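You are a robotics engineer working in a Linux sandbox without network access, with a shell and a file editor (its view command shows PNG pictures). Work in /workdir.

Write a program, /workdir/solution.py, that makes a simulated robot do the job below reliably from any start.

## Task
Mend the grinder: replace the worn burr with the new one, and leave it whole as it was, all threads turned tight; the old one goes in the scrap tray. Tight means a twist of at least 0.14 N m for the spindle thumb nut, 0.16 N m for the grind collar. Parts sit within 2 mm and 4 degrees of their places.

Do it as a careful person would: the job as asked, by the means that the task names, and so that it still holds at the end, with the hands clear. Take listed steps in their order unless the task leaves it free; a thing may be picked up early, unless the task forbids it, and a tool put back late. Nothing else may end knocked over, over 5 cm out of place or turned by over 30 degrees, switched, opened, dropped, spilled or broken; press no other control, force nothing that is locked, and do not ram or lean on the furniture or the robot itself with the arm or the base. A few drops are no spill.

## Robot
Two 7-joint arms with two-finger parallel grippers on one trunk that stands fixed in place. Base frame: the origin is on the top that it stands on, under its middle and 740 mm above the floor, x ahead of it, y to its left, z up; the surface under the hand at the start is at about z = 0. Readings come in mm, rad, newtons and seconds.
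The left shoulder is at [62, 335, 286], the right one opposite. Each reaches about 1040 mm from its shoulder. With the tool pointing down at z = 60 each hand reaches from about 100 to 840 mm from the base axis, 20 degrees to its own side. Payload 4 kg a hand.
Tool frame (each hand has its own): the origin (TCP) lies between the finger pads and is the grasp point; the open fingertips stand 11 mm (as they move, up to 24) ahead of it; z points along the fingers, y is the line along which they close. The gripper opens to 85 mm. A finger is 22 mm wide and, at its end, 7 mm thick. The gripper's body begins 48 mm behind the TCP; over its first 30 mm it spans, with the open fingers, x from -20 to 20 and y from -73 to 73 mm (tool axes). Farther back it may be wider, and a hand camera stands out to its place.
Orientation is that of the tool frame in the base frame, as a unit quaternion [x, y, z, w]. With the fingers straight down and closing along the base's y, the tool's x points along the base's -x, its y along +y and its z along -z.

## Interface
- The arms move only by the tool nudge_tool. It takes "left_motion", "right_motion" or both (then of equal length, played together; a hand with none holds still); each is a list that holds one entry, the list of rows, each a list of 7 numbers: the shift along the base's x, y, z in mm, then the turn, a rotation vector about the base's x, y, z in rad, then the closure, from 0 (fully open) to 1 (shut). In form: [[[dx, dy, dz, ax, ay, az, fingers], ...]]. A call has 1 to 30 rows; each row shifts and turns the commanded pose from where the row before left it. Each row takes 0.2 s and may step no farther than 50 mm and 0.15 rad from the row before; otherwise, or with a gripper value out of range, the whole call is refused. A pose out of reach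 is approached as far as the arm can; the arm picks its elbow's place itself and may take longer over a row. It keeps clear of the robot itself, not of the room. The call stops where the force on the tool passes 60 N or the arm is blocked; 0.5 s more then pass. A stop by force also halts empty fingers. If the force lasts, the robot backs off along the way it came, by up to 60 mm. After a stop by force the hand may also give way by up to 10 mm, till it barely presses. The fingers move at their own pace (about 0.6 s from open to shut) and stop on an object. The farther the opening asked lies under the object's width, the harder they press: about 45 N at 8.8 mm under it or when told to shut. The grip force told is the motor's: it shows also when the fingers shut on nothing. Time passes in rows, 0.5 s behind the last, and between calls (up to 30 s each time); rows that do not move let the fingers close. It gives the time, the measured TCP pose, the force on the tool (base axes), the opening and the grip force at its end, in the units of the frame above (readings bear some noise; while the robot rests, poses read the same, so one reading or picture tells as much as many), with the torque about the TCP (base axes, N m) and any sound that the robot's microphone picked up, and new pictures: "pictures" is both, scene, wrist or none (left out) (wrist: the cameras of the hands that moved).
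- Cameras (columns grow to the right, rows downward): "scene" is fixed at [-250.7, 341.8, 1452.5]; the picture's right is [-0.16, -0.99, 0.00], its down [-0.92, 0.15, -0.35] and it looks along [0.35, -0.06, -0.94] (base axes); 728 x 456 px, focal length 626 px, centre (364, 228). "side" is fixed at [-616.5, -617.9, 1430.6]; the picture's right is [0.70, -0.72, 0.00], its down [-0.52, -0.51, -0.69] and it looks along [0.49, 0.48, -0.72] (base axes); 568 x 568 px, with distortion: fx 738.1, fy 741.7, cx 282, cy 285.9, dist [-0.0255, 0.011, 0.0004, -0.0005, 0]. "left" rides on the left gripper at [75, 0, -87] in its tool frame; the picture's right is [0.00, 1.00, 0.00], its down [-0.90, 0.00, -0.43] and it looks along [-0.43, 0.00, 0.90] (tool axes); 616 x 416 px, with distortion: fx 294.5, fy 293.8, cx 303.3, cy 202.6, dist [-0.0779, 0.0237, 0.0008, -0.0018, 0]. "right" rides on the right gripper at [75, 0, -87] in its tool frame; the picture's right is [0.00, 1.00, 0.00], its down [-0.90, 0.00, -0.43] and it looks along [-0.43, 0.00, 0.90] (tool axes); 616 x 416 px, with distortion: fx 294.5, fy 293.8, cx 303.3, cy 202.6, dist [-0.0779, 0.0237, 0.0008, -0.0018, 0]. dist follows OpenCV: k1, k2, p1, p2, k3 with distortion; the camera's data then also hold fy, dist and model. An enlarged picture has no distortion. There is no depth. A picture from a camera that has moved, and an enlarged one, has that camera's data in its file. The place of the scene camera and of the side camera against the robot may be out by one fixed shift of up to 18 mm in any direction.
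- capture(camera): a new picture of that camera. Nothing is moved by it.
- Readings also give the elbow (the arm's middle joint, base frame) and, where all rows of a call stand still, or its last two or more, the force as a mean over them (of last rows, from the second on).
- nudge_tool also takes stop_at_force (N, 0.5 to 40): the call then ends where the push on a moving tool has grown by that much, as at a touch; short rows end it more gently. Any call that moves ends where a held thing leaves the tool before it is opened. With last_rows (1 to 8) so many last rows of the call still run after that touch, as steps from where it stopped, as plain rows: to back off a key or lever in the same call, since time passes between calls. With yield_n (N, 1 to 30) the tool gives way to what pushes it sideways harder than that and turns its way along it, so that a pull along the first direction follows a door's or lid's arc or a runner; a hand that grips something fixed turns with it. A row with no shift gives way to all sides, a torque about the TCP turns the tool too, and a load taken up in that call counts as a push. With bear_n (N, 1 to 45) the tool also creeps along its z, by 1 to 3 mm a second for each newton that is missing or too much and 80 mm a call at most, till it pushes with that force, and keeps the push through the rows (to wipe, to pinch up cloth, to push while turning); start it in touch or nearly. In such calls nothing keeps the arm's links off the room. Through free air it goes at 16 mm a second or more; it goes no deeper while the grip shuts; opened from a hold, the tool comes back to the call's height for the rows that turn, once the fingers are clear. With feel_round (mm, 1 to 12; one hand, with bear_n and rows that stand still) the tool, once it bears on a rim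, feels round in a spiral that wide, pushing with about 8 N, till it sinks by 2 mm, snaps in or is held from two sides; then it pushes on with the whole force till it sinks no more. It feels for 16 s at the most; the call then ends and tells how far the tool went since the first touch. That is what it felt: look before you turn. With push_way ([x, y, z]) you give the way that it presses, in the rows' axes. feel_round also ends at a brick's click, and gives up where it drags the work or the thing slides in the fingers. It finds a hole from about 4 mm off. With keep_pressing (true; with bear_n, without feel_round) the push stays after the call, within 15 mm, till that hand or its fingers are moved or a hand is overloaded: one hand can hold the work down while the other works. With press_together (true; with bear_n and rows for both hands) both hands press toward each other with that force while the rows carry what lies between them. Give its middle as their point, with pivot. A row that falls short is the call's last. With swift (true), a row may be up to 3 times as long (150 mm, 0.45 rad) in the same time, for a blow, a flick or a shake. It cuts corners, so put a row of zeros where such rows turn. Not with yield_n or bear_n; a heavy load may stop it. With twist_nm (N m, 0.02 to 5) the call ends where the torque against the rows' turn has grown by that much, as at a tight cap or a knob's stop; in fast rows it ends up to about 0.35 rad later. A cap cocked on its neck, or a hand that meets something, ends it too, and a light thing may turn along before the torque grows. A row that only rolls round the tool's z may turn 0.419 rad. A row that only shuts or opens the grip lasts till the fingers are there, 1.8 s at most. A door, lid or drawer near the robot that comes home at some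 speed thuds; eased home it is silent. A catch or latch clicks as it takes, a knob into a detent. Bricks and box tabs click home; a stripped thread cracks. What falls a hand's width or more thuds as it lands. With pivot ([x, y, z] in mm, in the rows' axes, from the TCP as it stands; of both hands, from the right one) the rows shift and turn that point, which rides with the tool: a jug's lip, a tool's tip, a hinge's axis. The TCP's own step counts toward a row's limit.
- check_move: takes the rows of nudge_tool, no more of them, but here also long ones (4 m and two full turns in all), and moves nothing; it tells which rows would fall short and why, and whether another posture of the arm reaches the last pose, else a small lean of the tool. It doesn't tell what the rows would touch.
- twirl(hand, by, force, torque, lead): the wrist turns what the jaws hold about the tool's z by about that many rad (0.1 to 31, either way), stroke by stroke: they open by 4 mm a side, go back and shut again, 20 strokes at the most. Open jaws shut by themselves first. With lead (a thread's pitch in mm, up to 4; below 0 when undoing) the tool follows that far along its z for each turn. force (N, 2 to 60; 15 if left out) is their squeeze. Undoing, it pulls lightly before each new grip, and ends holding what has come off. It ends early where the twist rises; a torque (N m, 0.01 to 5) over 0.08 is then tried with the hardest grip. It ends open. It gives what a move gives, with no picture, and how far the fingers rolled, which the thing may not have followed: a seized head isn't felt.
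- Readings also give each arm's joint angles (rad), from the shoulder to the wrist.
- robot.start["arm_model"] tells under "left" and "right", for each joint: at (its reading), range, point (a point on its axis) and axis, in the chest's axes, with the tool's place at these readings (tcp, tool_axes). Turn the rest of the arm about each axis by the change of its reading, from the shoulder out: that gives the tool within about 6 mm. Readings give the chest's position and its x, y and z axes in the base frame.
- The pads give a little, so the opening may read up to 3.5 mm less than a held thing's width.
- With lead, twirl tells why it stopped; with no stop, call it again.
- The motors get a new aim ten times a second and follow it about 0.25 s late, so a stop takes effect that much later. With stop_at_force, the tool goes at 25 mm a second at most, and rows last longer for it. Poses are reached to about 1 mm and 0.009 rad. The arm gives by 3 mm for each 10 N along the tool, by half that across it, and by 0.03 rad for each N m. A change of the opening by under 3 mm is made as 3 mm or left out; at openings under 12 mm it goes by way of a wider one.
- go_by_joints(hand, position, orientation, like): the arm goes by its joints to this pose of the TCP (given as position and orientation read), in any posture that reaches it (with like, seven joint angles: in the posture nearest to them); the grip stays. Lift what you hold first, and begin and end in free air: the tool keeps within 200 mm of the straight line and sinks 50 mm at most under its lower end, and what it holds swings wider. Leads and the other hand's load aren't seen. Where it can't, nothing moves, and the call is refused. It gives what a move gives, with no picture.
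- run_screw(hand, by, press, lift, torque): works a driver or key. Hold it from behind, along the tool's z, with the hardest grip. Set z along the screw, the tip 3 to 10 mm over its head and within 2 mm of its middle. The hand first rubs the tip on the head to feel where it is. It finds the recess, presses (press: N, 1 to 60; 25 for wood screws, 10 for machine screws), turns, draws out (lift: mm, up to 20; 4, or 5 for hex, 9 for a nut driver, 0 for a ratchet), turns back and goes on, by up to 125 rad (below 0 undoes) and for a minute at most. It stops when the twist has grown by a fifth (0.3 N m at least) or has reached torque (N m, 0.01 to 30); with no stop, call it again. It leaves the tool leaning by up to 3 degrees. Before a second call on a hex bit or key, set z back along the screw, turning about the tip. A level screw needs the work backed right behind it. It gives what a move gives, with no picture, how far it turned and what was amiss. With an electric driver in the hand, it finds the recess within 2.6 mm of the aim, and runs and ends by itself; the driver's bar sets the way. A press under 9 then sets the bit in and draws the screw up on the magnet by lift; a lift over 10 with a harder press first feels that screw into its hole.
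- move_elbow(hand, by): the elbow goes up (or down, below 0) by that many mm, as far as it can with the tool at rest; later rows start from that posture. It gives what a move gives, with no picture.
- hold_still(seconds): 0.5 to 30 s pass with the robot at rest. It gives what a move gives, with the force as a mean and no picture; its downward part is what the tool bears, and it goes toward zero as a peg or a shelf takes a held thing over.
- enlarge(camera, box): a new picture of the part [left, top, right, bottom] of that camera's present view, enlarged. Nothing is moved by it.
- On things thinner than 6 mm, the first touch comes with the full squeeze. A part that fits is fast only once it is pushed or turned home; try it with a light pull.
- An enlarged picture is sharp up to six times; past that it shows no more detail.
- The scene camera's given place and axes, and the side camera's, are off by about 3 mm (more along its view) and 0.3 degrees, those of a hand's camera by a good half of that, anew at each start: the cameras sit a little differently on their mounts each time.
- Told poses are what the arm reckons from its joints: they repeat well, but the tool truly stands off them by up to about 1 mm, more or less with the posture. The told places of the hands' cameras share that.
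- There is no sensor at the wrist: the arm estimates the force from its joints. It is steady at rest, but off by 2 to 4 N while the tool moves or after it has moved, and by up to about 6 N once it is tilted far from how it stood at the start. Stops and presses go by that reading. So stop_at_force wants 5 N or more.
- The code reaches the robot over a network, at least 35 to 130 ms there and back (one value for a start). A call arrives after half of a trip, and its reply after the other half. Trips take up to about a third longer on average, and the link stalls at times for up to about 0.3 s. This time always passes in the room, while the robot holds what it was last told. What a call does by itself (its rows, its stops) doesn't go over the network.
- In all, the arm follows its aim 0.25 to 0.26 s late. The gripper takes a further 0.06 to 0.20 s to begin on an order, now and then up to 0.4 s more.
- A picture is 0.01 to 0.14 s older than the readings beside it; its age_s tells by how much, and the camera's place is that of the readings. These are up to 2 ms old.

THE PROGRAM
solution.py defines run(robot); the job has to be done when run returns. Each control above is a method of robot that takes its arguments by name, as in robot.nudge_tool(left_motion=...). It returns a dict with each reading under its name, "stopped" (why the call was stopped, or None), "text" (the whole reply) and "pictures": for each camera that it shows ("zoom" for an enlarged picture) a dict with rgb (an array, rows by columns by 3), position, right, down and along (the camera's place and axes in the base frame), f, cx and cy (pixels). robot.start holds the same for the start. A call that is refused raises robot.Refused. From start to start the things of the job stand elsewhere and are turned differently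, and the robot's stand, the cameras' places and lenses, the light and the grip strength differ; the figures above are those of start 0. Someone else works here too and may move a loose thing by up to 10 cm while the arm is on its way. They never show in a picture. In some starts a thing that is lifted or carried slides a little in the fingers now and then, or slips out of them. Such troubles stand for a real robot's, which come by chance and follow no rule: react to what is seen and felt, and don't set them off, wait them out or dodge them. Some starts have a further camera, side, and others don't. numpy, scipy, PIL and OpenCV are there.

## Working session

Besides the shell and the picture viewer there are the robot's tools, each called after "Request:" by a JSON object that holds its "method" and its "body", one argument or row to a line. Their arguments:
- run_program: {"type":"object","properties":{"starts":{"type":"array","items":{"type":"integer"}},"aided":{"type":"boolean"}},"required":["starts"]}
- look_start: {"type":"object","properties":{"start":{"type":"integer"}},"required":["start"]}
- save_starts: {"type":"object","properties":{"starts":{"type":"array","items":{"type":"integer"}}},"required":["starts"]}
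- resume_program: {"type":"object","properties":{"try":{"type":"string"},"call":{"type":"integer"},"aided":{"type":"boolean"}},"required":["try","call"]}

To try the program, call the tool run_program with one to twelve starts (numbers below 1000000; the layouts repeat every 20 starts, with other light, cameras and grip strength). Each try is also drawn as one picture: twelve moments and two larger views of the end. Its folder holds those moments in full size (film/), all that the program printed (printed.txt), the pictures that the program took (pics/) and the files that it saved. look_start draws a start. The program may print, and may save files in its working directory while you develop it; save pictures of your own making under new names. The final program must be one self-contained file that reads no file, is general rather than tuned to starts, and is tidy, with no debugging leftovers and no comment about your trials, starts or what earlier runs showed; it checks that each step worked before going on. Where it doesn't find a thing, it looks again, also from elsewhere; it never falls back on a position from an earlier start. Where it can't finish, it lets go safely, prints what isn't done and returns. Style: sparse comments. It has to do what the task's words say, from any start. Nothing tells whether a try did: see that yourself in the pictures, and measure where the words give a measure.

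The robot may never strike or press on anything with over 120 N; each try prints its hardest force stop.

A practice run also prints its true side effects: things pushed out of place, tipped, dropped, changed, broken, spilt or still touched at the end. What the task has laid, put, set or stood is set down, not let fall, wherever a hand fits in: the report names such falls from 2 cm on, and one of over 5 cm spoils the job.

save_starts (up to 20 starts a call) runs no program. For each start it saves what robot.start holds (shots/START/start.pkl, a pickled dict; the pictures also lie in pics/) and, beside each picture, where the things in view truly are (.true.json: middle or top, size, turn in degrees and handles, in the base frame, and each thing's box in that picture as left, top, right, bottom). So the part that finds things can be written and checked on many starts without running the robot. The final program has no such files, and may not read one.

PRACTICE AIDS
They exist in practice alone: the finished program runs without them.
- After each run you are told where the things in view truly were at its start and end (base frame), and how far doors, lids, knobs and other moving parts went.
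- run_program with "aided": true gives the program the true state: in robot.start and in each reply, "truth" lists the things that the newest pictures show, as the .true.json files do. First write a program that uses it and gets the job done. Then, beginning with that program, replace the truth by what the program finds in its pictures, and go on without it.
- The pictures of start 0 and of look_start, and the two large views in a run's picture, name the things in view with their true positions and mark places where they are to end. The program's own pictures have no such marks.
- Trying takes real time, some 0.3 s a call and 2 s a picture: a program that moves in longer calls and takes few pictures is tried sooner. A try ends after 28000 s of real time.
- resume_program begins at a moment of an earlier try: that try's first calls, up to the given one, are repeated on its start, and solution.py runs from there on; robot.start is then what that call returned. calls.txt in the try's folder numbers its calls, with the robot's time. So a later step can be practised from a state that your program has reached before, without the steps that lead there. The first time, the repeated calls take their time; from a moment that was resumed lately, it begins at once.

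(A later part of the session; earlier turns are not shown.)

View /workdir/v/scene0.png

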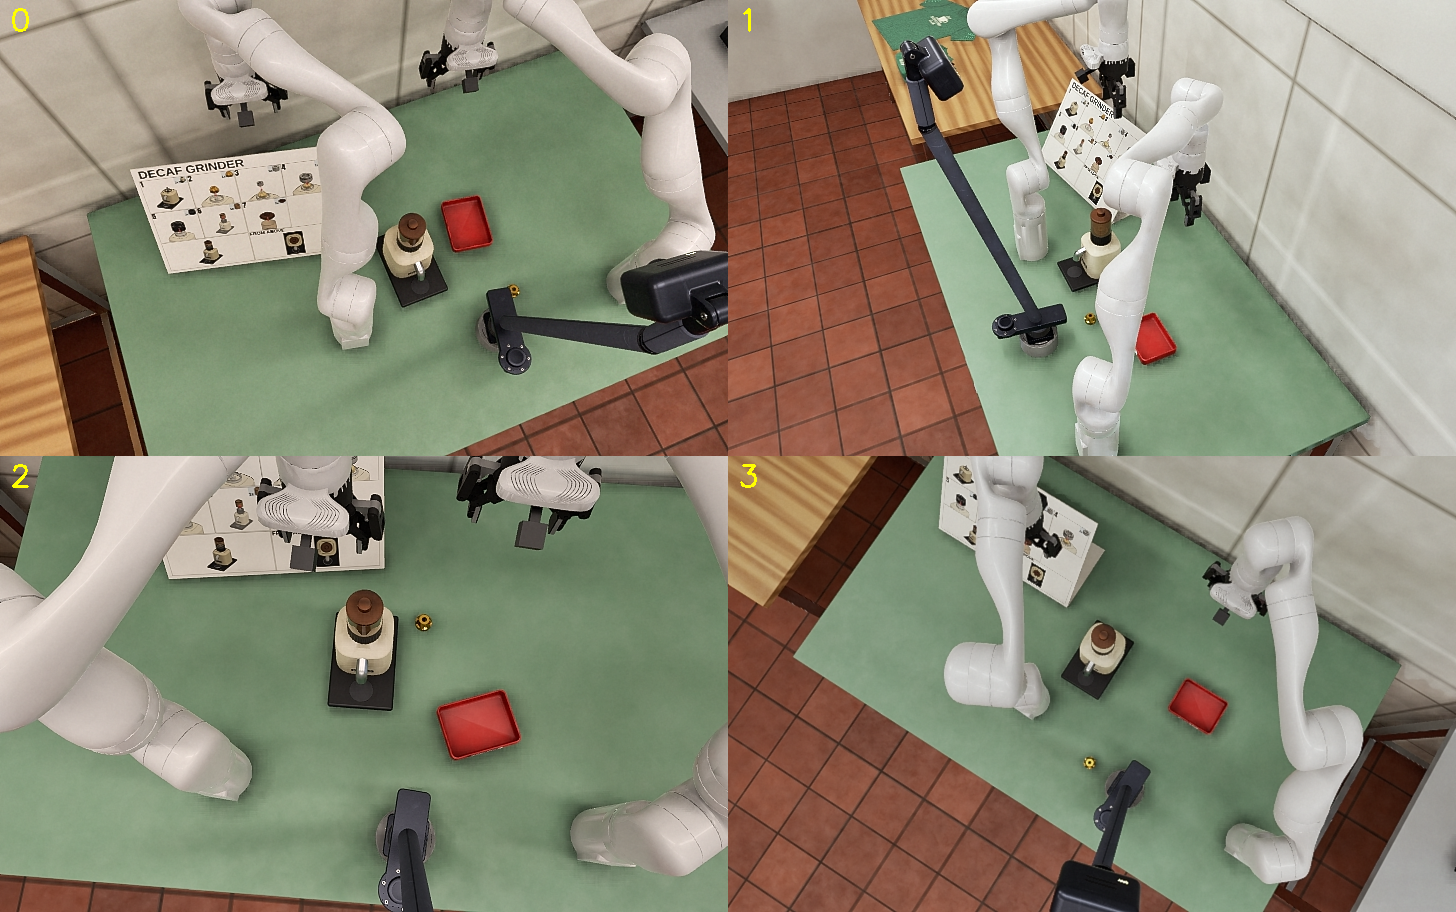

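View /workdir/v/scene4.png

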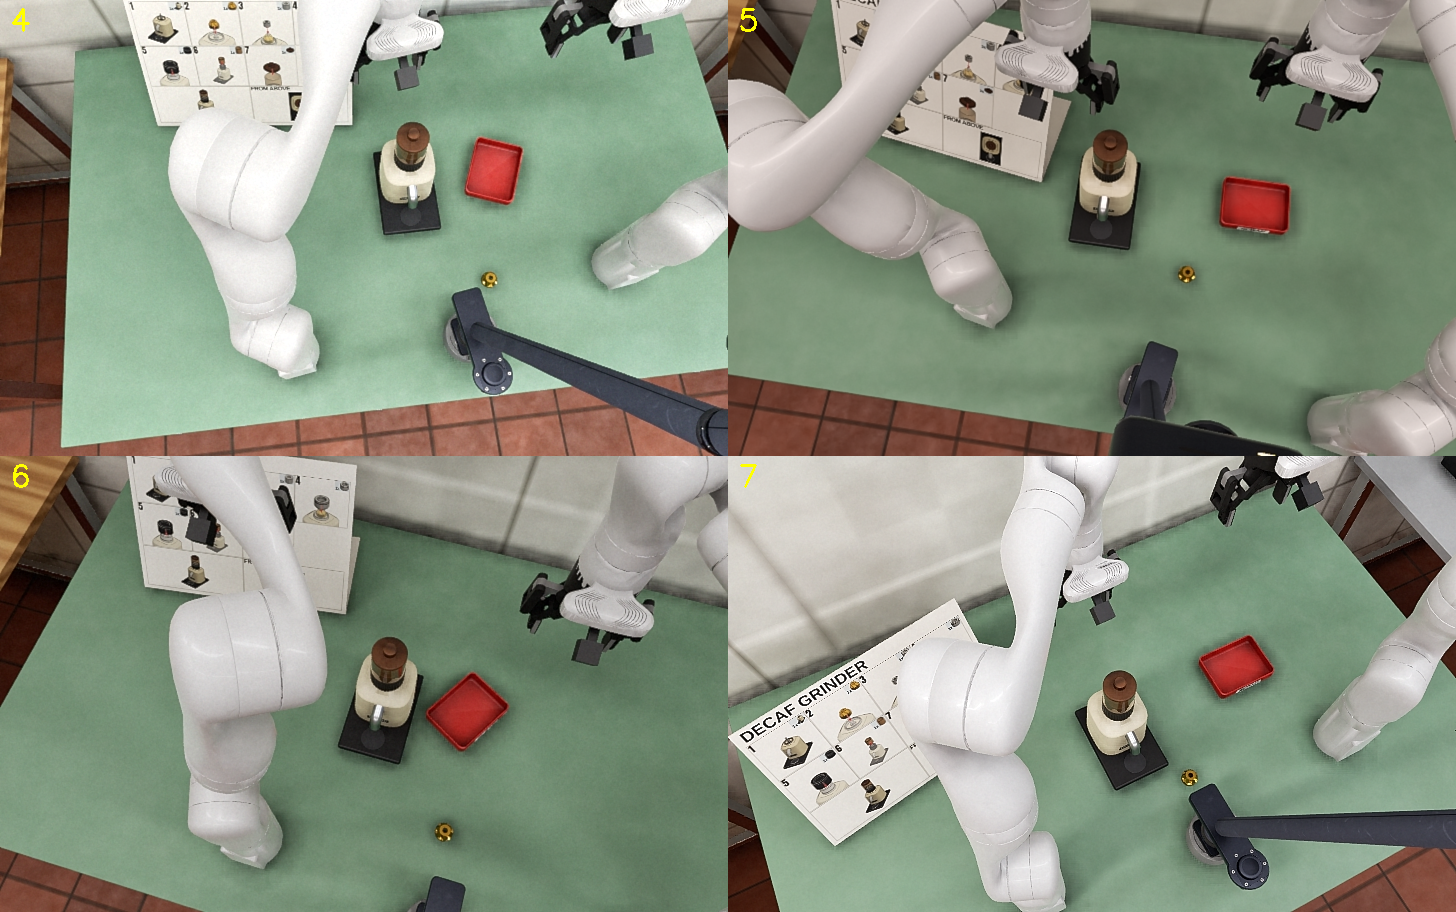

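View /workdir/v/scene8.png

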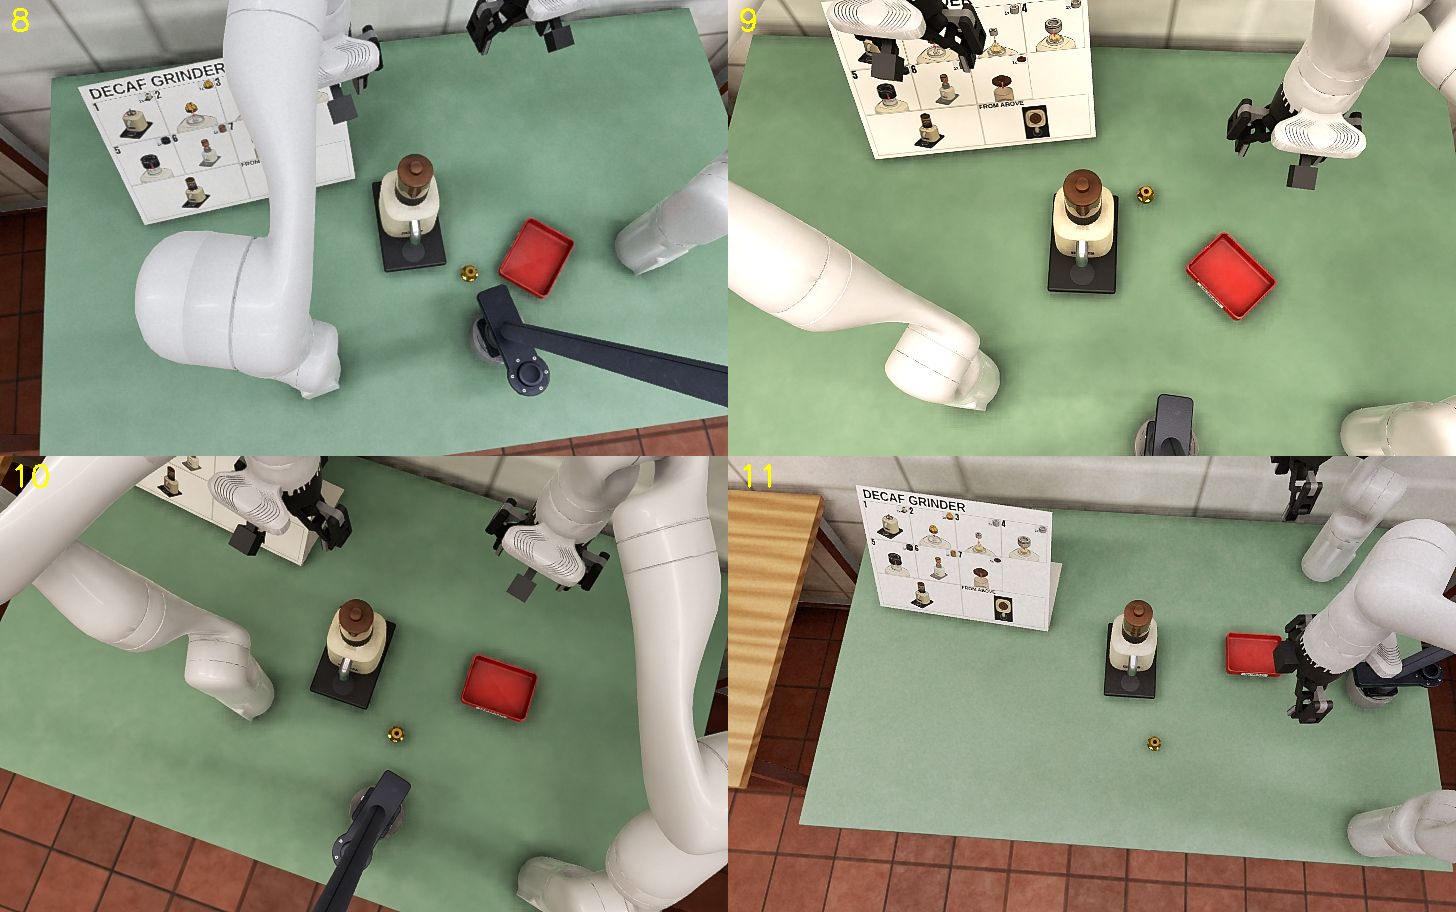

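View /workdir/v/scene12.png

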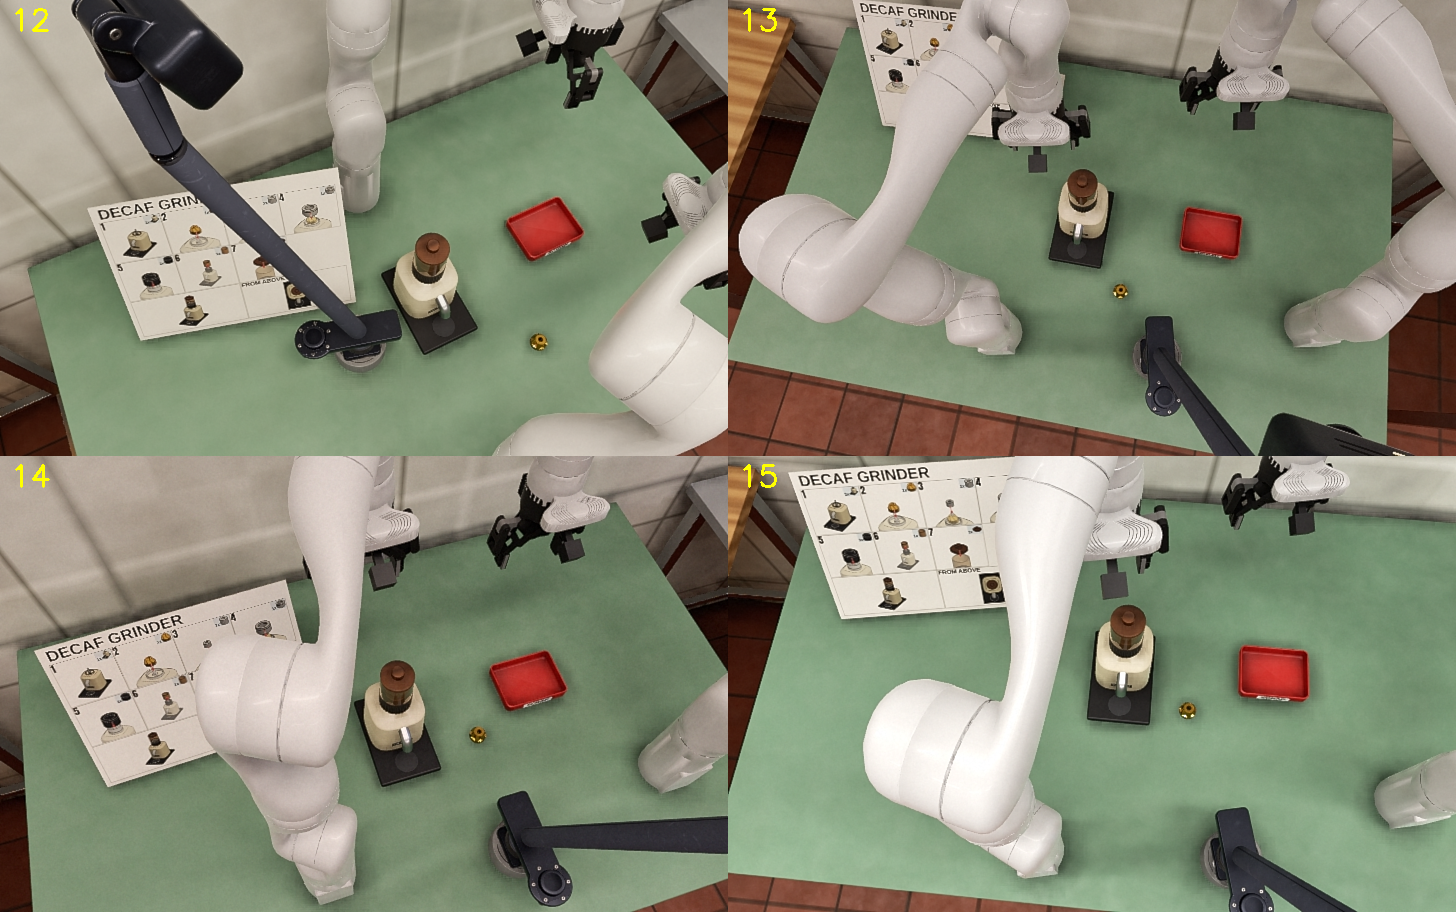

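View /workdir/v/scene16.png

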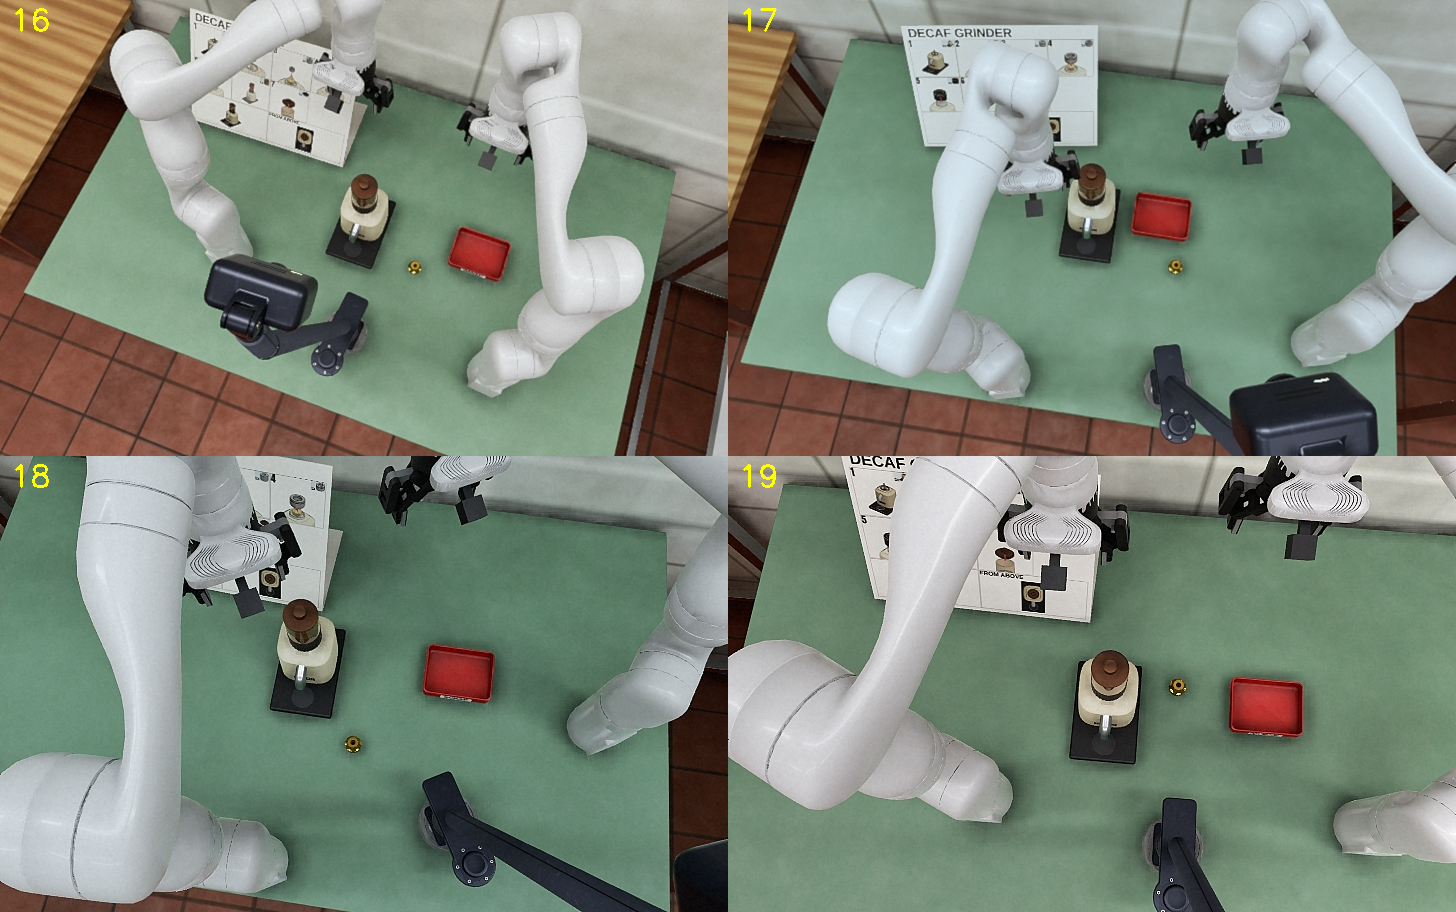

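```bash
cd /workdir; python3 -c "
import json,glob
for s in range(20):
    T={}
    for f in glob.glob(f'shots/{s}/pics/*.true.json'):
        for t in json.load(open(f))['things']: T[t['name']]=t
    print('---',s)
    for n,t in sorted(T.items()):
        if 'centre' in t: print('  ',n,[int(x) for x in t['centre']],[int(x) for x in t['size']],t['yaw'],t.get('foot_top_z'),{k:v for k,v in t.items() if k not in ('name','centre','size','yaw','tilt','foot_top_z','box')} or '')
"
```

```text
--- 0
   amber bean hopper [212, 174, 179] [58, 58, 56] -78.0 [151.0, 207.0] 
   decaf grinder body [190, 170, 79] [120, 185, 158] -78.0 [0.0, 158.0] 
   grind collar [212, 174, 139] [59, 59, 36] -78.0 [121.0, 157.0] 
   grinder leaflet [352, 534, 133] [420, 193, 265] -91.0 [0.0, 265.0] 
   new burr [86, -58, 11] [32, 32, 22] 42.0 [0.0, 22.0] 
   scrap tray [268, 15, 13] [130, 100, 25] 2.0 [0.0, 25.0] 
   timber hopper lid [212, 174, 215] [59, 59, 28] -78.0 [201.0, 229.0] 
--- 1
   amber bean hopper [234, 204, 179] [58, 58, 56] -83.0 [151.0, 207.0] 
   decaf grinder body [212, 201, 79] [120, 185, 158] -83.0 [0.0, 158.0] 
   grind collar [234, 204, 139] [59, 59, 36] -83.0 [121.0, 157.0] 
   new burr [150, 27, 11] [32, 32, 22] 151.0 [0.0, 22.0] 
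   scrap tray [278, -83, 13] [130, 100, 25] -83.0 [0.0, 25.0] 
   timber hopper lid [234, 204, 215] [59, 59, 28] -83.0 [201.0, 229.0] 
--- 2
   amber bean hopper [328, 124, 179] [58, 58, 56] -85.0 [151.0, 207.0] 
   decaf grinder body [306, 122, 79] [120, 185, 158] -85.0 [0.0, 158.0] 
   grind collar [328, 124, 139] [59, 59, 36] -85.0 [121.0, 157.0] 
   grinder leaflet [548, 340, 133] [420, 193, 265] -77.0 [0.0, 265.0] 
   new burr [400, 22, 11] [32, 32, 22] 121.0 [0.0, 22.0] 
   timber hopper lid [328, 124, 215] [59, 59, 28] -85.0 [201.0, 229.0] 
--- 3
   amber bean hopper [267, 247, 179] [58, 58, 56] -88.0 [151.0, 207.0] 
   decaf grinder body [244, 246, 79] [120, 185, 158] -88.0 [0.0, 158.0] 
   grind collar [267, 247, 139] [59, 59, 36] -88.0 [121.0, 157.0] 
   grinder leaflet [408, 607, 133] [420, 193, 265] -88.0 [0.0, 265.0] 
   new burr [6, 111, 11] [32, 32, 22] 68.0 [0.0, 22.0] 
   scrap tray [286, -43, 13] [130, 100, 25] -88.0 [0.0, 25.0] 
   timber hopper lid [267, 247, 215] [59, 59, 28] -88.0 [201.0, 229.0] 
--- 4
   amber bean hopper [343, 28, 179] [58, 58, 56] -99.0 [151.0, 207.0] 
   decaf grinder body [321, 31, 79] [120, 185, 158] -99.0 [0.0, 158.0] 
   grind collar [343, 28, 139] [59, 59, 36] -99.0 [121.0, 157.0] 
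   new burr [96, -75, 11] [32, 32, 22] 89.0 [0.0, 22.0] 
   scrap tray [313, -157, 13] [130, 100, 25] -30.0 [0.0, 25.0] 
   timber hopper lid [343, 28, 215] [59, 59, 28] -99.0 [201.0, 229.0] 
--- 5
   amber bean hopper [341, 191, 179] [58, 58, 56] -79.0 [151.0, 207.0] 
   decaf grinder body [319, 187, 79] [120, 185, 158] -79.0 [0.0, 158.0] 
   grind collar [341, 191, 139] [59, 59, 36] -79.0 [121.0, 157.0] 
   new burr [233, -6, 11] [32, 32, 22] 176.0 [0.0, 22.0] 
   scrap tray [407, -92, 13] [130, 100, 25] -79.0 [0.0, 25.0] 
   timber hopper lid [341, 191, 215] [59, 59, 28] -79.0 [201.0, 229.0] 
--- 6
   amber bean hopper [372, 185, 179] [58, 58, 56] -90.0 [151.0, 207.0] 
   decaf grinder body [349, 185, 79] [120, 185, 158] -90.0 [0.0, 158.0] 
   grind collar [372, 185, 139] [59, 59, 36] -90.0 [121.0, 157.0] 
   grinder leaflet [599, 534, 133] [420, 193, 265] -82.0 [0.0, 265.0] 
   new burr [163, 18, 11] [32, 32, 22] 30.0 [0.0, 22.0] 
   scrap tray [393, 30, 13] [130, 100, 25] -31.0 [0.0, 25.0] 
   timber hopper lid [372, 185, 215] [59, 59, 28] -90.0 [201.0, 229.0] 
--- 7
   amber bean hopper [275, 60, 179] [58, 58, 56] -91.0 [151.0, 207.0] 
   decaf grinder body [253, 61, 79] [120, 185, 158] -91.0 [0.0, 158.0] 
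   grind collar [275, 60, 139] [59, 59, 36] -91.0 [121.0, 157.0] 
   new burr [120, -21, 11] [32, 32, 22] 128.0 [0.0, 22.0] 
   timber hopper lid [275, 60, 215] [59, 59, 28] -91.0 [201.0, 229.0] 
--- 8
   amber bean hopper [282, 66, 179] [58, 58, 56] -103.0 [151.0, 207.0] 
   decaf grinder body [260, 71, 79] [120, 185, 158] -103.0 [0.0, 158.0] 
   grind collar [282, 66, 139] [59, 59, 36] -103.0 [121.0, 157.0] 
   grinder leaflet [505, 332, 133] [420, 193, 265] -97.0 [0.0, 265.0] 
   new burr [126, -1, 11] [32, 32, 22] -83.0 [0.0, 22.0] 
   timber hopper lid [282, 66, 215] [59, 59, 28] -103.0 [201.0, 229.0] 
--- 9
   amber bean hopper [347, 181, 179] [58, 58, 56] -84.0 [151.0, 207.0] 
   decaf grinder body [325, 179, 79] [120, 185, 158] -84.0 [0.0, 158.0] 
   grind collar [347, 181, 139] [59, 59, 36] -84.0 [121.0, 157.0] 
   grinder leaflet [580, 414, 133] [420, 193, 265] -76.0 [0.0, 265.0] 
   new burr [433, 79, 11] [32, 32, 22] -116.0 [0.0, 22.0] 
   scrap tray [298, -85, 13] [130, 100, 25] -129.0 [0.0, 25.0] 
   timber hopper lid [347, 181, 215] [59, 59, 28] -84.0 [201.0, 229.0] 
--- 10
   amber bean hopper [252, 204, 179] [58, 58, 56] -76.0 [151.0, 207.0] 
   decaf grinder body [230, 199, 79] [120, 185, 158] -76.0 [0.0, 158.0] 
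   grind collar [252, 204, 139] [59, 59, 36] -76.0 [121.0, 157.0] 
   new burr [146, 46, 11] [32, 32, 22] -58.0 [0.0, 22.0] 
   scrap tray [330, -75, 13] [130, 100, 25] -76.0 [0.0, 25.0] 
   timber hopper lid [252, 204, 215] [59, 59, 28] -76.0 [201.0, 229.0] 
--- 11
   amber bean hopper [550, -103, 179] [58, 58, 56] 175.0 [151.0, 207.0] 
   grind collar [550, -103, 139] [59, 59, 36] 175.0 [121.0, 157.0] 
   new burr [509, 121, 11] [32, 32, 22] -140.0 [0.0, 22.0] 
   timber hopper lid [550, -103, 215] [59, 59, 28] 175.0 [201.0, 229.0] 
--- 12
   amber bean hopper [144, 84, 179] [58, 58, 56] 15.0 [151.0, 207.0] 
   decaf grinder body [150, 62, 79] [120, 185, 158] 15.0 [0.0, 158.0] 
   grind collar [144, 84, 139] [59, 59, 36] 15.0 [121.0, 157.0] 
   new burr [337, -59, 11] [32, 32, 22] 134.0 [0.0, 22.0] 
   scrap tray [422, 167, 13] [130, 100, 25] 15.0 [0.0, 25.0] 
   timber hopper lid [144, 84, 215] [59, 59, 28] 15.0 [201.0, 229.0] 
--- 13
   amber bean hopper [318, 146, 179] [58, 58, 56] -102.0 [151.0, 207.0] 
   decaf grinder body [296, 150, 79] [120, 185, 158] -102.0 [0.0, 158.0] 
   grind collar [318, 146, 139] [59, 59, 36] -102.0 [121.0, 157.0] 
   new burr [144, 69, 11] [32, 32, 22] 100.0 [0.0, 22.0] 
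   scrap tray [269, -140, 13] [130, 100, 25] -102.0 [0.0, 25.0] 
   timber hopper lid [318, 146, 215] [59, 59, 28] -102.0 [201.0, 229.0] 
--- 14
   amber bean hopper [294, 134, 179] [58, 58, 56] -90.0 [151.0, 207.0] 
   decaf grinder body [272, 134, 79] [120, 185, 158] -90.0 [0.0, 158.0] 
   grind collar [294, 134, 139] [59, 59, 36] -90.0 [121.0, 157.0] 
   new burr [226, -18, 11] [32, 32, 22] -80.0 [0.0, 22.0] 
   scrap tray [303, -156, 13] [130, 100, 25] -90.0 [0.0, 25.0] 
   timber hopper lid [294, 134, 215] [59, 59, 28] -90.0 [201.0, 229.0] 
--- 15
   amber bean hopper [383, 131, 179] [58, 58, 56] -103.0 [151.0, 207.0] 
   decaf grinder body [361, 136, 79] [120, 185, 158] -103.0 [0.0, 158.0] 
   grind collar [383, 131, 139] [59, 59, 36] -103.0 [121.0, 157.0] 
   new burr [278, 22, 11] [32, 32, 22] 9.0 [0.0, 22.0] 
   scrap tray [328, -154, 13] [130, 100, 25] -103.0 [0.0, 25.0] 
   timber hopper lid [383, 131, 215] [59, 59, 28] -103.0 [201.0, 229.0] 
--- 16
   amber bean hopper [273, 81, 179] [58, 58, 56] -85.0 [151.0, 207.0] 
   decaf grinder body [251, 79, 79] [120, 185, 158] -85.0 [0.0, 158.0] 
   grind collar [273, 81, 139] [59, 59, 36] -85.0 [121.0, 157.0] 
   grinder leaflet [452, 413, 133] [420, 193, 265] -84.0 [0.0, 265.0] 
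   new burr [215, -80, 11] [32, 32, 22] 120.0 [0.0, 22.0] 
   scrap tray [311, -207, 13] [130, 100, 25] -85.0 [0.0, 25.0] 
   timber hopper lid [273, 81, 215] [59, 59, 28] -85.0 [201.0, 229.0] 
--- 17
   amber bean hopper [411, 117, 179] [58, 58, 56] -104.0 [151.0, 207.0] 
   decaf grinder body [389, 122, 79] [120, 185, 158] -104.0 [0.0, 158.0] 
   grind collar [411, 117, 139] [59, 59, 36] -104.0 [121.0, 157.0] 
   new burr [263, -59, 11] [32, 32, 22] 96.0 [0.0, 22.0] 
   scrap tray [383, -44, 13] [130, 100, 25] 75.0 [0.0, 25.0] 
   timber hopper lid [411, 117, 215] [59, 59, 28] -104.0 [201.0, 229.0] 
--- 18
   amber bean hopper [387, 119, 179] [58, 58, 56] -120.0 [151.0, 207.0] 
   decaf grinder body [367, 130, 79] [120, 185, 158] -120.0 [0.0, 158.0] 
   grind collar [387, 119, 139] [59, 59, 36] -120.0 [121.0, 157.0] 
   new burr [197, 104, 11] [32, 32, 22] -66.0 [0.0, 22.0] 
   scrap tray [250, -137, 13] [130, 100, 25] -120.0 [0.0, 25.0] 
   timber hopper lid [387, 119, 215] [59, 59, 28] -120.0 [201.0, 229.0] 
--- 19
   amber bean hopper [251, 130, 179] [58, 58, 56] -90.0 [151.0, 207.0] 
   decaf grinder body [228, 130, 79] [120, 185, 158] -90.0 [0.0, 158.0] 
   grind collar [251, 130, 139] [59, 59, 36] -90.0 [121.0, 157.0] 
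   grinder leaflet [504, 381, 133] [420, 193, 265] -92.0 [0.0, 265.0] 
   new burr [287, 2, 11] [32, 32, 22] 112.0 [0.0, 22.0] 
   timber hopper lid [251, 130, 215] [59, 59, 28] -90.0 [201.0, 229.0] 
```

```bash
cd /workdir; cat > solution.py <<'E'
import numpy as np, cv2
def run(robot):
    print([ (t['name'],t.get('centre'),t.get('box')) for t in robot.start['truth']] if isinstance(robot.start.get('truth'),list) else robot.start.get('truth'))
    for i,(cam,box) in enumerate([('scene',[120,20,340,180]),('scene',[130,40,230,100]),('scene',[220,50,330,115]),('scene',[135,85,245,160]),('scene',[220,100,330,175]),('scene',[350,135,470,250]),('scene',[400,270,455,305])]):
        r=robot.enlarge(camera=cam,box=box)
        p=r['pictures']['zoom']
        print({k:(v if k!='rgb' else v.shape) for k,v in p.items()})
    print(r['text'])
E
```

```text
(no output)
```

Request:
{"method": "run_program", "body": {
  "starts": [11],
  "aided": true
}}

```text
start 11: the program ran to its end; ended at 1 s after 7 calls; force stops 0; side effects: none; picture: runs/002_start11/film.png
truly, at the start (base frame, mm): new burr middle [509.0, 121.0, 11.0], turned -140.0 degrees; amber bean hopper middle [550.0, -103.0, 179.0], turned 175.0 degrees; timber hopper lid middle [550.0, -103.0, 215.0], turned 175.0 degrees; grind collar middle [550.0, -103.0, 139.0], turned 175.0 degrees; decaf scrap top [260.0, -86.0, 4.0], turned 175.0 degrees
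truly, at the end (base frame, mm): new burr middle [509.0, 121.0, 11.0], turned -140.0 degrees; amber bean hopper middle [550.0, -103.0, 179.0], turned 175.0 degrees; timber hopper lid middle [550.0, -103.0, 215.0], turned 175.0 degrees; grind collar middle [550.0, -103.0, 139.0], turned 175.0 degrees; decaf scrap top [260.0, -86.0, 4.0], turned 175.0 degrees
[('new burr', [509.0, 121.0, 11.0], None), ('amber bean hopper', [550.0, -103.0, 179.0], None), ('timber hopper lid', [550.0, -103.0, 215.0], None), ('grind collar', [550.0, -103.0, 139.0], None), ('decaf scrap', None, None)]
{'position': array([ 659.4,  375.6, 1206.8]), 'right': array([-0.9998,  0.022 ,  0.    ]), 'down': array([ 0.0209,  0.9462, -0.323 ]), 'along': array([-0.0071, -0.3229, -0.9464]), 'f': 1538.0, 'cx': 745.9, 'cy': 592.8, 'age_s': 0.043, 'rgb': (456, 728, 3)}
{'position': array([ 659.4,  375.6, 1206.8]), 'right': array([-0.9998,  0.022 ,  0.    ]), 'down': array([ 0.0209,  0.9462, -0.323 ]), 'along': array([-0.0071, -0.3229, -0.9464]), 'f': 3928.6, 'cx': 1703.5, 'cy': 1378.2, 'age_s': 0.043, 'rgb': (456, 728, 3)}
{'position': array([ 659.4,  375.6, 1206.8]), 'right': array([-0.9998,  0.022 ,  0.    ]), 'down': array([ 0.0209,  0.9462, -0.323 ]), 'along': array([-0.0071, -0.3229, -0.9464]), 'f': 3571.5, 'cx': 953.0, 'cy': 1190.9, 'age_s': 0.052, 'rgb': (456, 728, 3)}
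{'position': array([ 659.4,  375.6, 1206.8]), 'right': array([-0.9998,  0.022 ,  0.    ]), 'down': array([ 0.0209,  0.9462, -0.323 ]), 'along': array([-0.0071, -0.3229, -0.9464]), 'f': 3281.1, 'cx': 1421.9, 'cy': 869.4, 'age_s': 0.052, 'rgb': (456, 728, 3)}
{'position': array([ 659.4,  375.6, 1206.8]), 'right': array([-0.9998,  0.022 ,  0.    ]), 'down': array([ 0.0209,  0.9462, -0.323 ]), 'along': array([-0.0071, -0.3229, -0.9464]), 'f': 3281.1, 'cx': 905.1, 'cy': 778.2, 'age_s': 0.051, 'rgb': (456, 728, 3)}
{'position': array([ 659.4,  375.6, 1206.8]), 'right': array([-0.9998,  0.022 ,  0.    ]), 'down': array([ 0.0209,  0.9462, -0.323 ]), 'along': array([-0.0071, -0.3229, -0.9464]), 'f': 2139.8, 'cx': 181.6, 'cy': 368.8, 'age_s': 0.051, 'rgb': (456, 728, 3)}
{'position': array([ 659.4,  375.6, 1206.8]), 'right': array([-0.9998,  0.022 ,  0.    ]), 'down': array([ 0.0209,  0.9462, -0.323 ]), 'along': array([-0.0071, -0.3229, -0.9464]), 'f': 7030.9, 'cx': -463.3, 'cy': -547.2, 'age_s': 0.027, 'rgb': (456, 728, 3)}
13.03 times; it has an f, cx and cy of its own
```

```bash
cd /workdir; ls runs/002_start11 runs/002_start11/pics; cat runs/002_start11/calls.txt; python3 -c "
import cv2,glob,numpy as np
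fs=sorted(glob.glob('runs/002_start11/pics/*zoom*.png'))
ims=[cv2.imread(f) for f in fs]
cv2.imwrite('v/a.png',np.vstack([np.hstack(ims[1:3]),np.hstack(ims[3:5])]))
cv2.imwrite('v/b.png',np.hstack(ims[5:7]))
"
```

```text
runs/002_start11:
calls.txt
film
film.png
pics
printed.txt
solution.py

runs/002_start11/pics:
000_left.json
000_left.png
000_right.json
000_right.png
000_scene.json
000_scene.png
000_side.json
000_side.png
001_zoom.json
001_zoom.png
002_zoom.json
002_zoom.png
003_zoom.json
003_zoom.png
004_zoom.json
004_zoom.png
005_zoom.json
005_zoom.png
006_zoom.json
006_zoom.png
007_zoom.json
007_zoom.png
1 0.1 s enlarge
2 0.2 s enlarge
3 0.3 s enlarge
4 0.4 s enlarge
5 0.5 s enlarge
6 0.6 s enlarge
7 0.7 s enlarge
```

View /workdir/v/a.png

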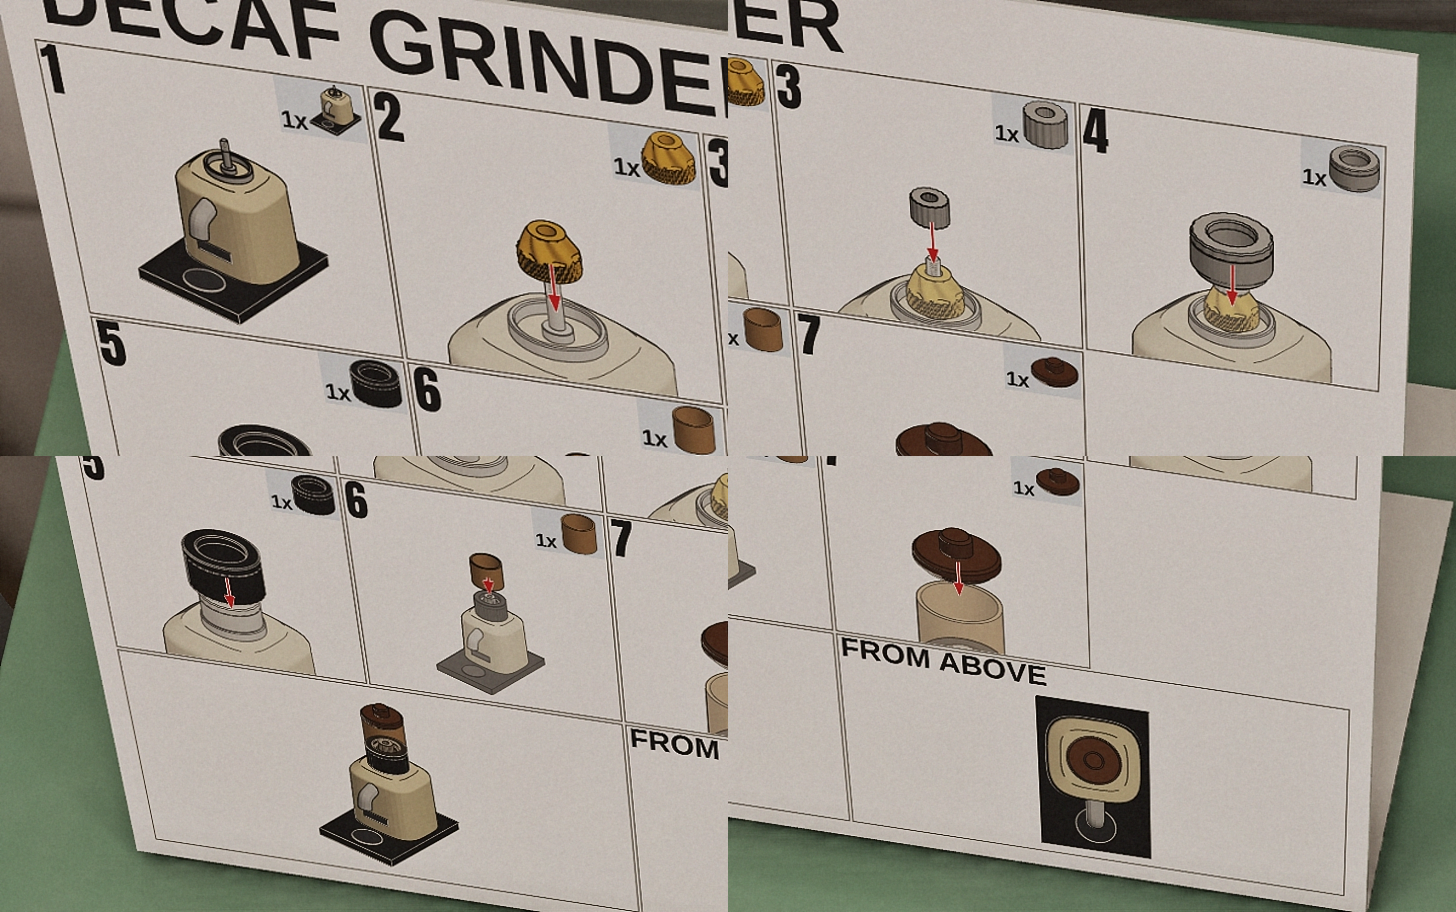

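View /workdir/v/b.png

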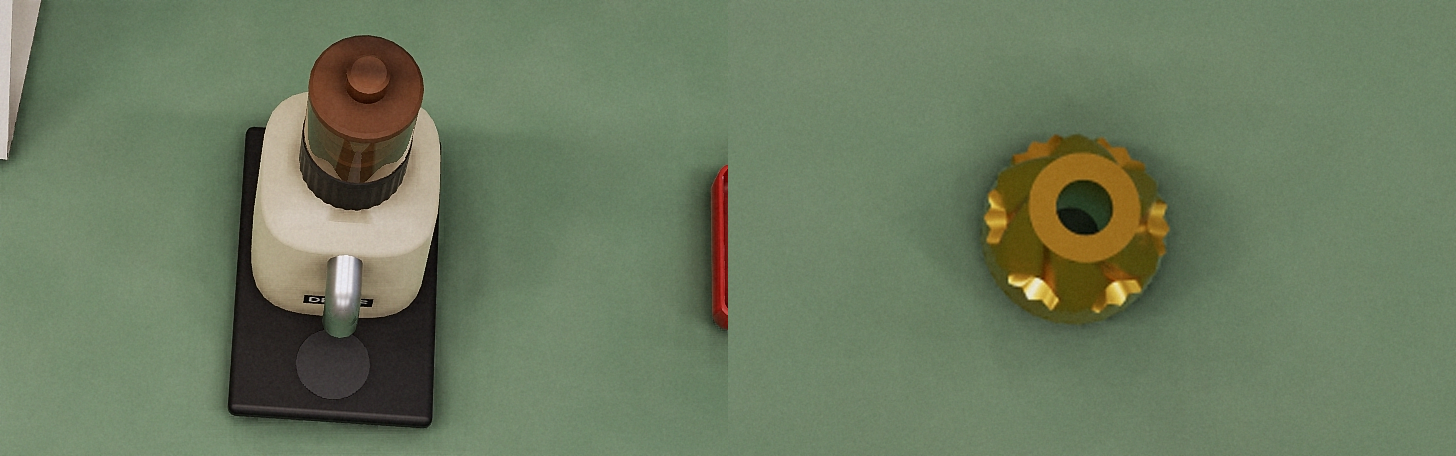

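```bash
cd /workdir; mkdir -p dev; cat > dev/lib.py <<'E'
import numpy as np, cv2
from scipy.spatial.transform import Rotation as Rot

DOWN = np.diag([-1.0, 1.0, -1.0])
def down(yaw):
    return Rot.from_euler('z', yaw).as_matrix() @ DOWN
def tip(w):
    return 11 + np.sqrt(57**2 - (w/2-5.3)**2) - 43.2

class H:
    def __init__(s, robot, name, grip=0.0):
        s.robot, s.name, s.c = robot, name, grip
        s.read(robot.start)
    def read(s, r):
        n = s.name
        s.r = r
        s.p = np.array(r[n+'_position']); s.R = Rot.from_quat(r[n+'_orientation']).as_matrix()
        s.w = r[n+'_width']; s.F = np.array(r[n+'_contact_force']); s.M = np.array(r[n+'_moment']); s.q = np.array(r[n+'_joint angles'])
        return r
    def show(s, tag=''):
        r = s.r
        extra = [l for l in r['text'].split('\n') if not l.startswith(('left_', 'right_', 'chest', 't:'))]
        rv = Rot.from_matrix(s.R @ DOWN.T).as_rotvec()
        print(tag, 't', r['t'], 'p', s.p, 'rv', rv.round(3), 'w', s.w, 'g', r[s.name+'_gripper_force'], 'F', s.F, 'M', s.M, 'q7', s.q[6], r['stopped'] or '', extra or '')
    def rows(s, rows, **k):
        return s.read(s.robot.nudge_tool(**{s.name+'_motion': [[list(map(float, r)) for r in rows]]}, **k))
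    def move(s, p=None, R=None, step=40, c=None, rs=0.14, **k):
        if c is not None: s.c = c
        d = np.zeros(3) if p is None else np.array(p, float) - s.p
        a = np.zeros(3) if R is None else Rot.from_matrix(R @ s.R.T).as_rotvec()
        n = int(max(1, np.ceil(np.linalg.norm(d)/step), np.ceil(np.linalg.norm(a)/rs)))
        rows = [[*(d/n), *(a/n), s.c]]*n
        for i in range(0, n, 30):
            r = s.rows(rows[i:i+30], **k)
            if r['stopped']: break
        return r
    def by(s, d, **k):
        return s.move(s.p + np.array(d, float), **k)
    def grip(s, w):
        s.c = float(np.clip(1 - w/85, 0, 1))
        return s.rows([[0]*6+[s.c]])

def truth(r):
    return {t['name']: t for t in r.get('truth', [])}
def showtruth(r, skip=('grinder leaflet', 'decaf scrap', 'scrap tray')):
    for n, t in truth(r).items():
        if n not in skip: print('   ', {k: v for k, v in t.items() if k != 'box'})
def proj(pic, P):
    d = np.array(P, float) - pic['position']
    x, y = d @ pic['right'] / (d @ pic['along']), d @ pic['down'] / (d @ pic['along'])
    return np.array([pic['cx'] + pic['f']*x, pic['cy'] + pic.get('fy', pic['f'])*y])
CAMR = np.array([[0, 1, 0], [-0.902, 0, -0.431], [-0.431, 0, 0.902]]).T
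def lookpose(eye, target, up=(0, 0, 1)):
    a = np.array(target, float) - eye; a /= np.linalg.norm(a)
    r = np.cross(a, up); r /= np.linalg.norm(r)
    d = np.cross(a, r)
    R = np.array([r, d, a]).T @ CAMR.T
    R = Rot.from_matrix(R).as_matrix()
    return np.array(eye, float) - R @ np.array([75, 0, -87.]), R
def zoom(robot, cam, pic, P, half):
    u, v = proj(pic, P)
    hh = half*416/616
    return robot.enlarge(camera=cam, box=[int(u-half), int(v-hh), int(u+half), int(v+hh)])
E
cat > dev/mk.sh <<'E'
#!/bin/bash
cat /workdir/dev/lib.py - > /workdir/solution.py
E
chmod +x dev/mk.sh
cat > dev/mont.py <<'E'
import sys,glob,cv2,numpy as np
run=sorted(glob.glob('/workdir/runs/%03d_*'%int(sys.argv[1])))[0]
pat=sys.argv[2] if len(sys.argv)>2 else '*zoom*'
cols=int(sys.argv[3]) if len(sys.argv)>3 else 2
sc=float(sys.argv[4]) if len(sys.argv)>4 else 1
fs=[]
for p in pat.split(','): fs+=sorted(glob.glob(run+'/pics/'+p+'.png'))
ims=[]
for f in fs:
    im=cv2.imread(f); im=cv2.resize(im,(int(616*sc),int(416*sc)),interpolation=cv2.INTER_AREA)
    cv2.putText(im,f.split('/')[-1][:-4],(5,18),0,.6,(0,255,255),2); ims.append(im)
while len(ims)%cols: ims.append(ims[0]*0)
cv2.imwrite('/workdir/v/m.png',np.vstack([np.hstack(ims[i:i+cols]) for i in range(0,len(ims),cols)]))
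print(len(fs))
E
dev/mk.sh <<'E'
def run(robot):
    L, Rr = H(robot, 'left'), H(robot, 'right')
    G = np.array([294., 134., 0])
    # side viewer with the right hand
    eye = np.array([294., -60., 215.])
    p, R = lookpose(eye, [294, 134, 170], up=(0,0,1))
    print(p, R.round(2))
    p, R = lookpose(eye, [294, 134, 170], up=(0,0,-1))
    print(p, R.round(2))
    r = robot.go_by_joints(hand='right', position=[294,-150,330], orientation=list(Rot.from_matrix(down(np.pi/2)).as_quat())); Rr.read(r); Rr.show('gj'); print(Rr.q)
    print(robot.check_move(right_motion=[[[0,0,-100,0.9,0,0,0]]])['text'])
    L.move([294,134,300], down(0)); L.show('above')
    r = robot.capture(camera='left'); showtruth(r)
    zoom(robot,'left', r['pictures']['left'], [294,134,200], 110)
    for w in (60, 40, 20, 0, 85):
        L.grip(w); L.show(w)
    print(r['text'])
E
```

```text
(no output)
```

Request:
{"method": "run_program", "body": {
  "starts": [14],
  "aided": true
}}

```text
start 14: the program ran to its end; ended at 20 s after 10 calls; force stops 0; side effects: none; picture: runs/003_start14/film.png
truly, at the start (base frame, mm): new burr middle [226.0, -18.0, 11.0], turned -80.0 degrees; amber bean hopper middle [294.0, 134.0, 179.0], turned -90.0 degrees; timber hopper lid middle [294.0, 134.0, 215.0], turned -90.0 degrees; grind collar middle [294.0, 134.0, 139.0], turned -90.0 degrees; decaf scrap top [303.0, -156.0, 4.0], turned -90.0 degrees; scrap tray middle [303.0, -156.0, 13.0], turned -90.0 degrees; decaf grinder body middle [272.0, 134.0, 79.0], turned -90.0 degrees
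truly, at the end (base frame, mm): new burr middle [226.0, -18.0, 11.0], turned -80.0 degrees; amber bean hopper middle [294.0, 134.0, 179.0], turned -90.0 degrees; timber hopper lid middle [294.0, 134.0, 215.0], turned -90.0 degrees; grind collar middle [294.0, 134.0, 139.0], turned -90.0 degrees; decaf scrap top [303.0, -156.0, 4.0], turned -90.0 degrees; decaf grinder body middle [272.0, 134.0, 79.0], turned -90.0 degrees; scrap tray middle [303.0, -156.0, 13.0], turned -90.0 degrees; grinder leaflet middle [440.0, 476.0, 133.0], turned -88.0 degrees
[294.          41.1521337  160.57348213] [[ 0.    1.    0.  ]
 [-0.22 -0.    0.98]
 [ 0.98 -0.    0.22]]
[294.          54.78317832 219.33843003] [[ 0.   -1.    0.  ]
 [-0.62 -0.    0.78]
 [-0.78 -0.   -0.62]]
gj t 11.4 p [ 293.7 -150.2  329.5] rv [-0.002 -0.007  1.569] w 85.2 g 0.1 F [1.1 1.8 0.9] M [-0.26  0.31  0.09] q7 -1.271  
[-1.354 -0.7   -1.084  1.796 -0.614  1.689 -1.271]
every row is in reach
above t 13.2 p [293.4 134.1 299.9] rv [ 0.002  0.    -0.004] w 85.2 g 0.0 F [ 2.1 -2.   0. ] M [ 0.25  0.42 -0.02] q7 2.45  ["left joints allow a turn about the tool's z of: [0.524, -5.411]"]
    {'name': 'new burr', 'centre': [226.0, -18.0, 11.0], 'size': [32.0, 32.0, 22.0], 'yaw': -80.0, 'tilt': 0, 'foot_top_z': [0.0, 22.0]}
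    {'name': 'amber bean hopper', 'centre': [294.0, 134.0, 179.0], 'size': [58.0, 58.0, 56.0], 'yaw': -90.0, 'tilt': 0, 'foot_top_z': [151.0, 207.0]}
    {'name': 'timber hopper lid', 'centre': [294.0, 134.0, 215.0], 'size': [59.0, 59.0, 28.0], 'yaw': -90.0, 'tilt': 0, 'foot_top_z': [201.0, 229.0]}
    {'name': 'grind collar', 'centre': [294.0, 134.0, 139.0], 'size': [59.0, 59.0, 36.0], 'yaw': -90.0, 'tilt': 0, 'foot_top_z': [121.0, 157.0]}
    {'name': 'decaf grinder body', 'centre': [272.0, 134.0, 79.0], 'size': [120.0, 185.0, 158.0], 'yaw': -90.0, 'tilt': 0, 'foot_top_z': [0.0, 158.0]}
60 t 14.6 p [293.7 134.2 300.1] rv [0.    0.    0.006] w 60.4 g 0.0 F [ 1.8 -2.5  0.6] M [ 0.27  0.36 -0.03] q7 2.443  ["left joints allow a turn about the tool's z of: [0.524, -5.411]"]
40 t 15.5 p [293.7 134.2 300.1] rv [0.    0.    0.006] w 40.5 g 0.1 F [ 1.9 -2.4  0.5] M [ 0.27  0.36 -0.03] q7 2.443  ["left joints allow a turn about the tool's z of: [0.524, -5.411]"]
20 t 16.7 p [293.7 134.2 300.1] rv [0.    0.    0.006] w 20.4 g 0.2 F [ 1.9 -2.4  0.6] M [ 0.26  0.36 -0.04] q7 2.443  ["left joints allow a turn about the tool's z of: [0.524, -5.411]"]
0 t 18.1 p [293.7 134.2 300.1] rv [0.    0.    0.006] w 0.0 g 28.9 F [ 1.9 -2.4  0.6] M [ 0.28  0.37 -0.03] q7 2.443  ["left joints allow a turn about the tool's z of: [0.524, -5.411]"]
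85 t 19.5 p [293.6 134.2 300. ] rv [0.    0.    0.006] w 85.2 g 0.1 F [ 1.9 -2.4  0.6] M [ 0.27  0.38 -0.03] q7 2.443  ["left joints allow a turn about the tool's z of: [0.524, -5.411]"]
taken
```

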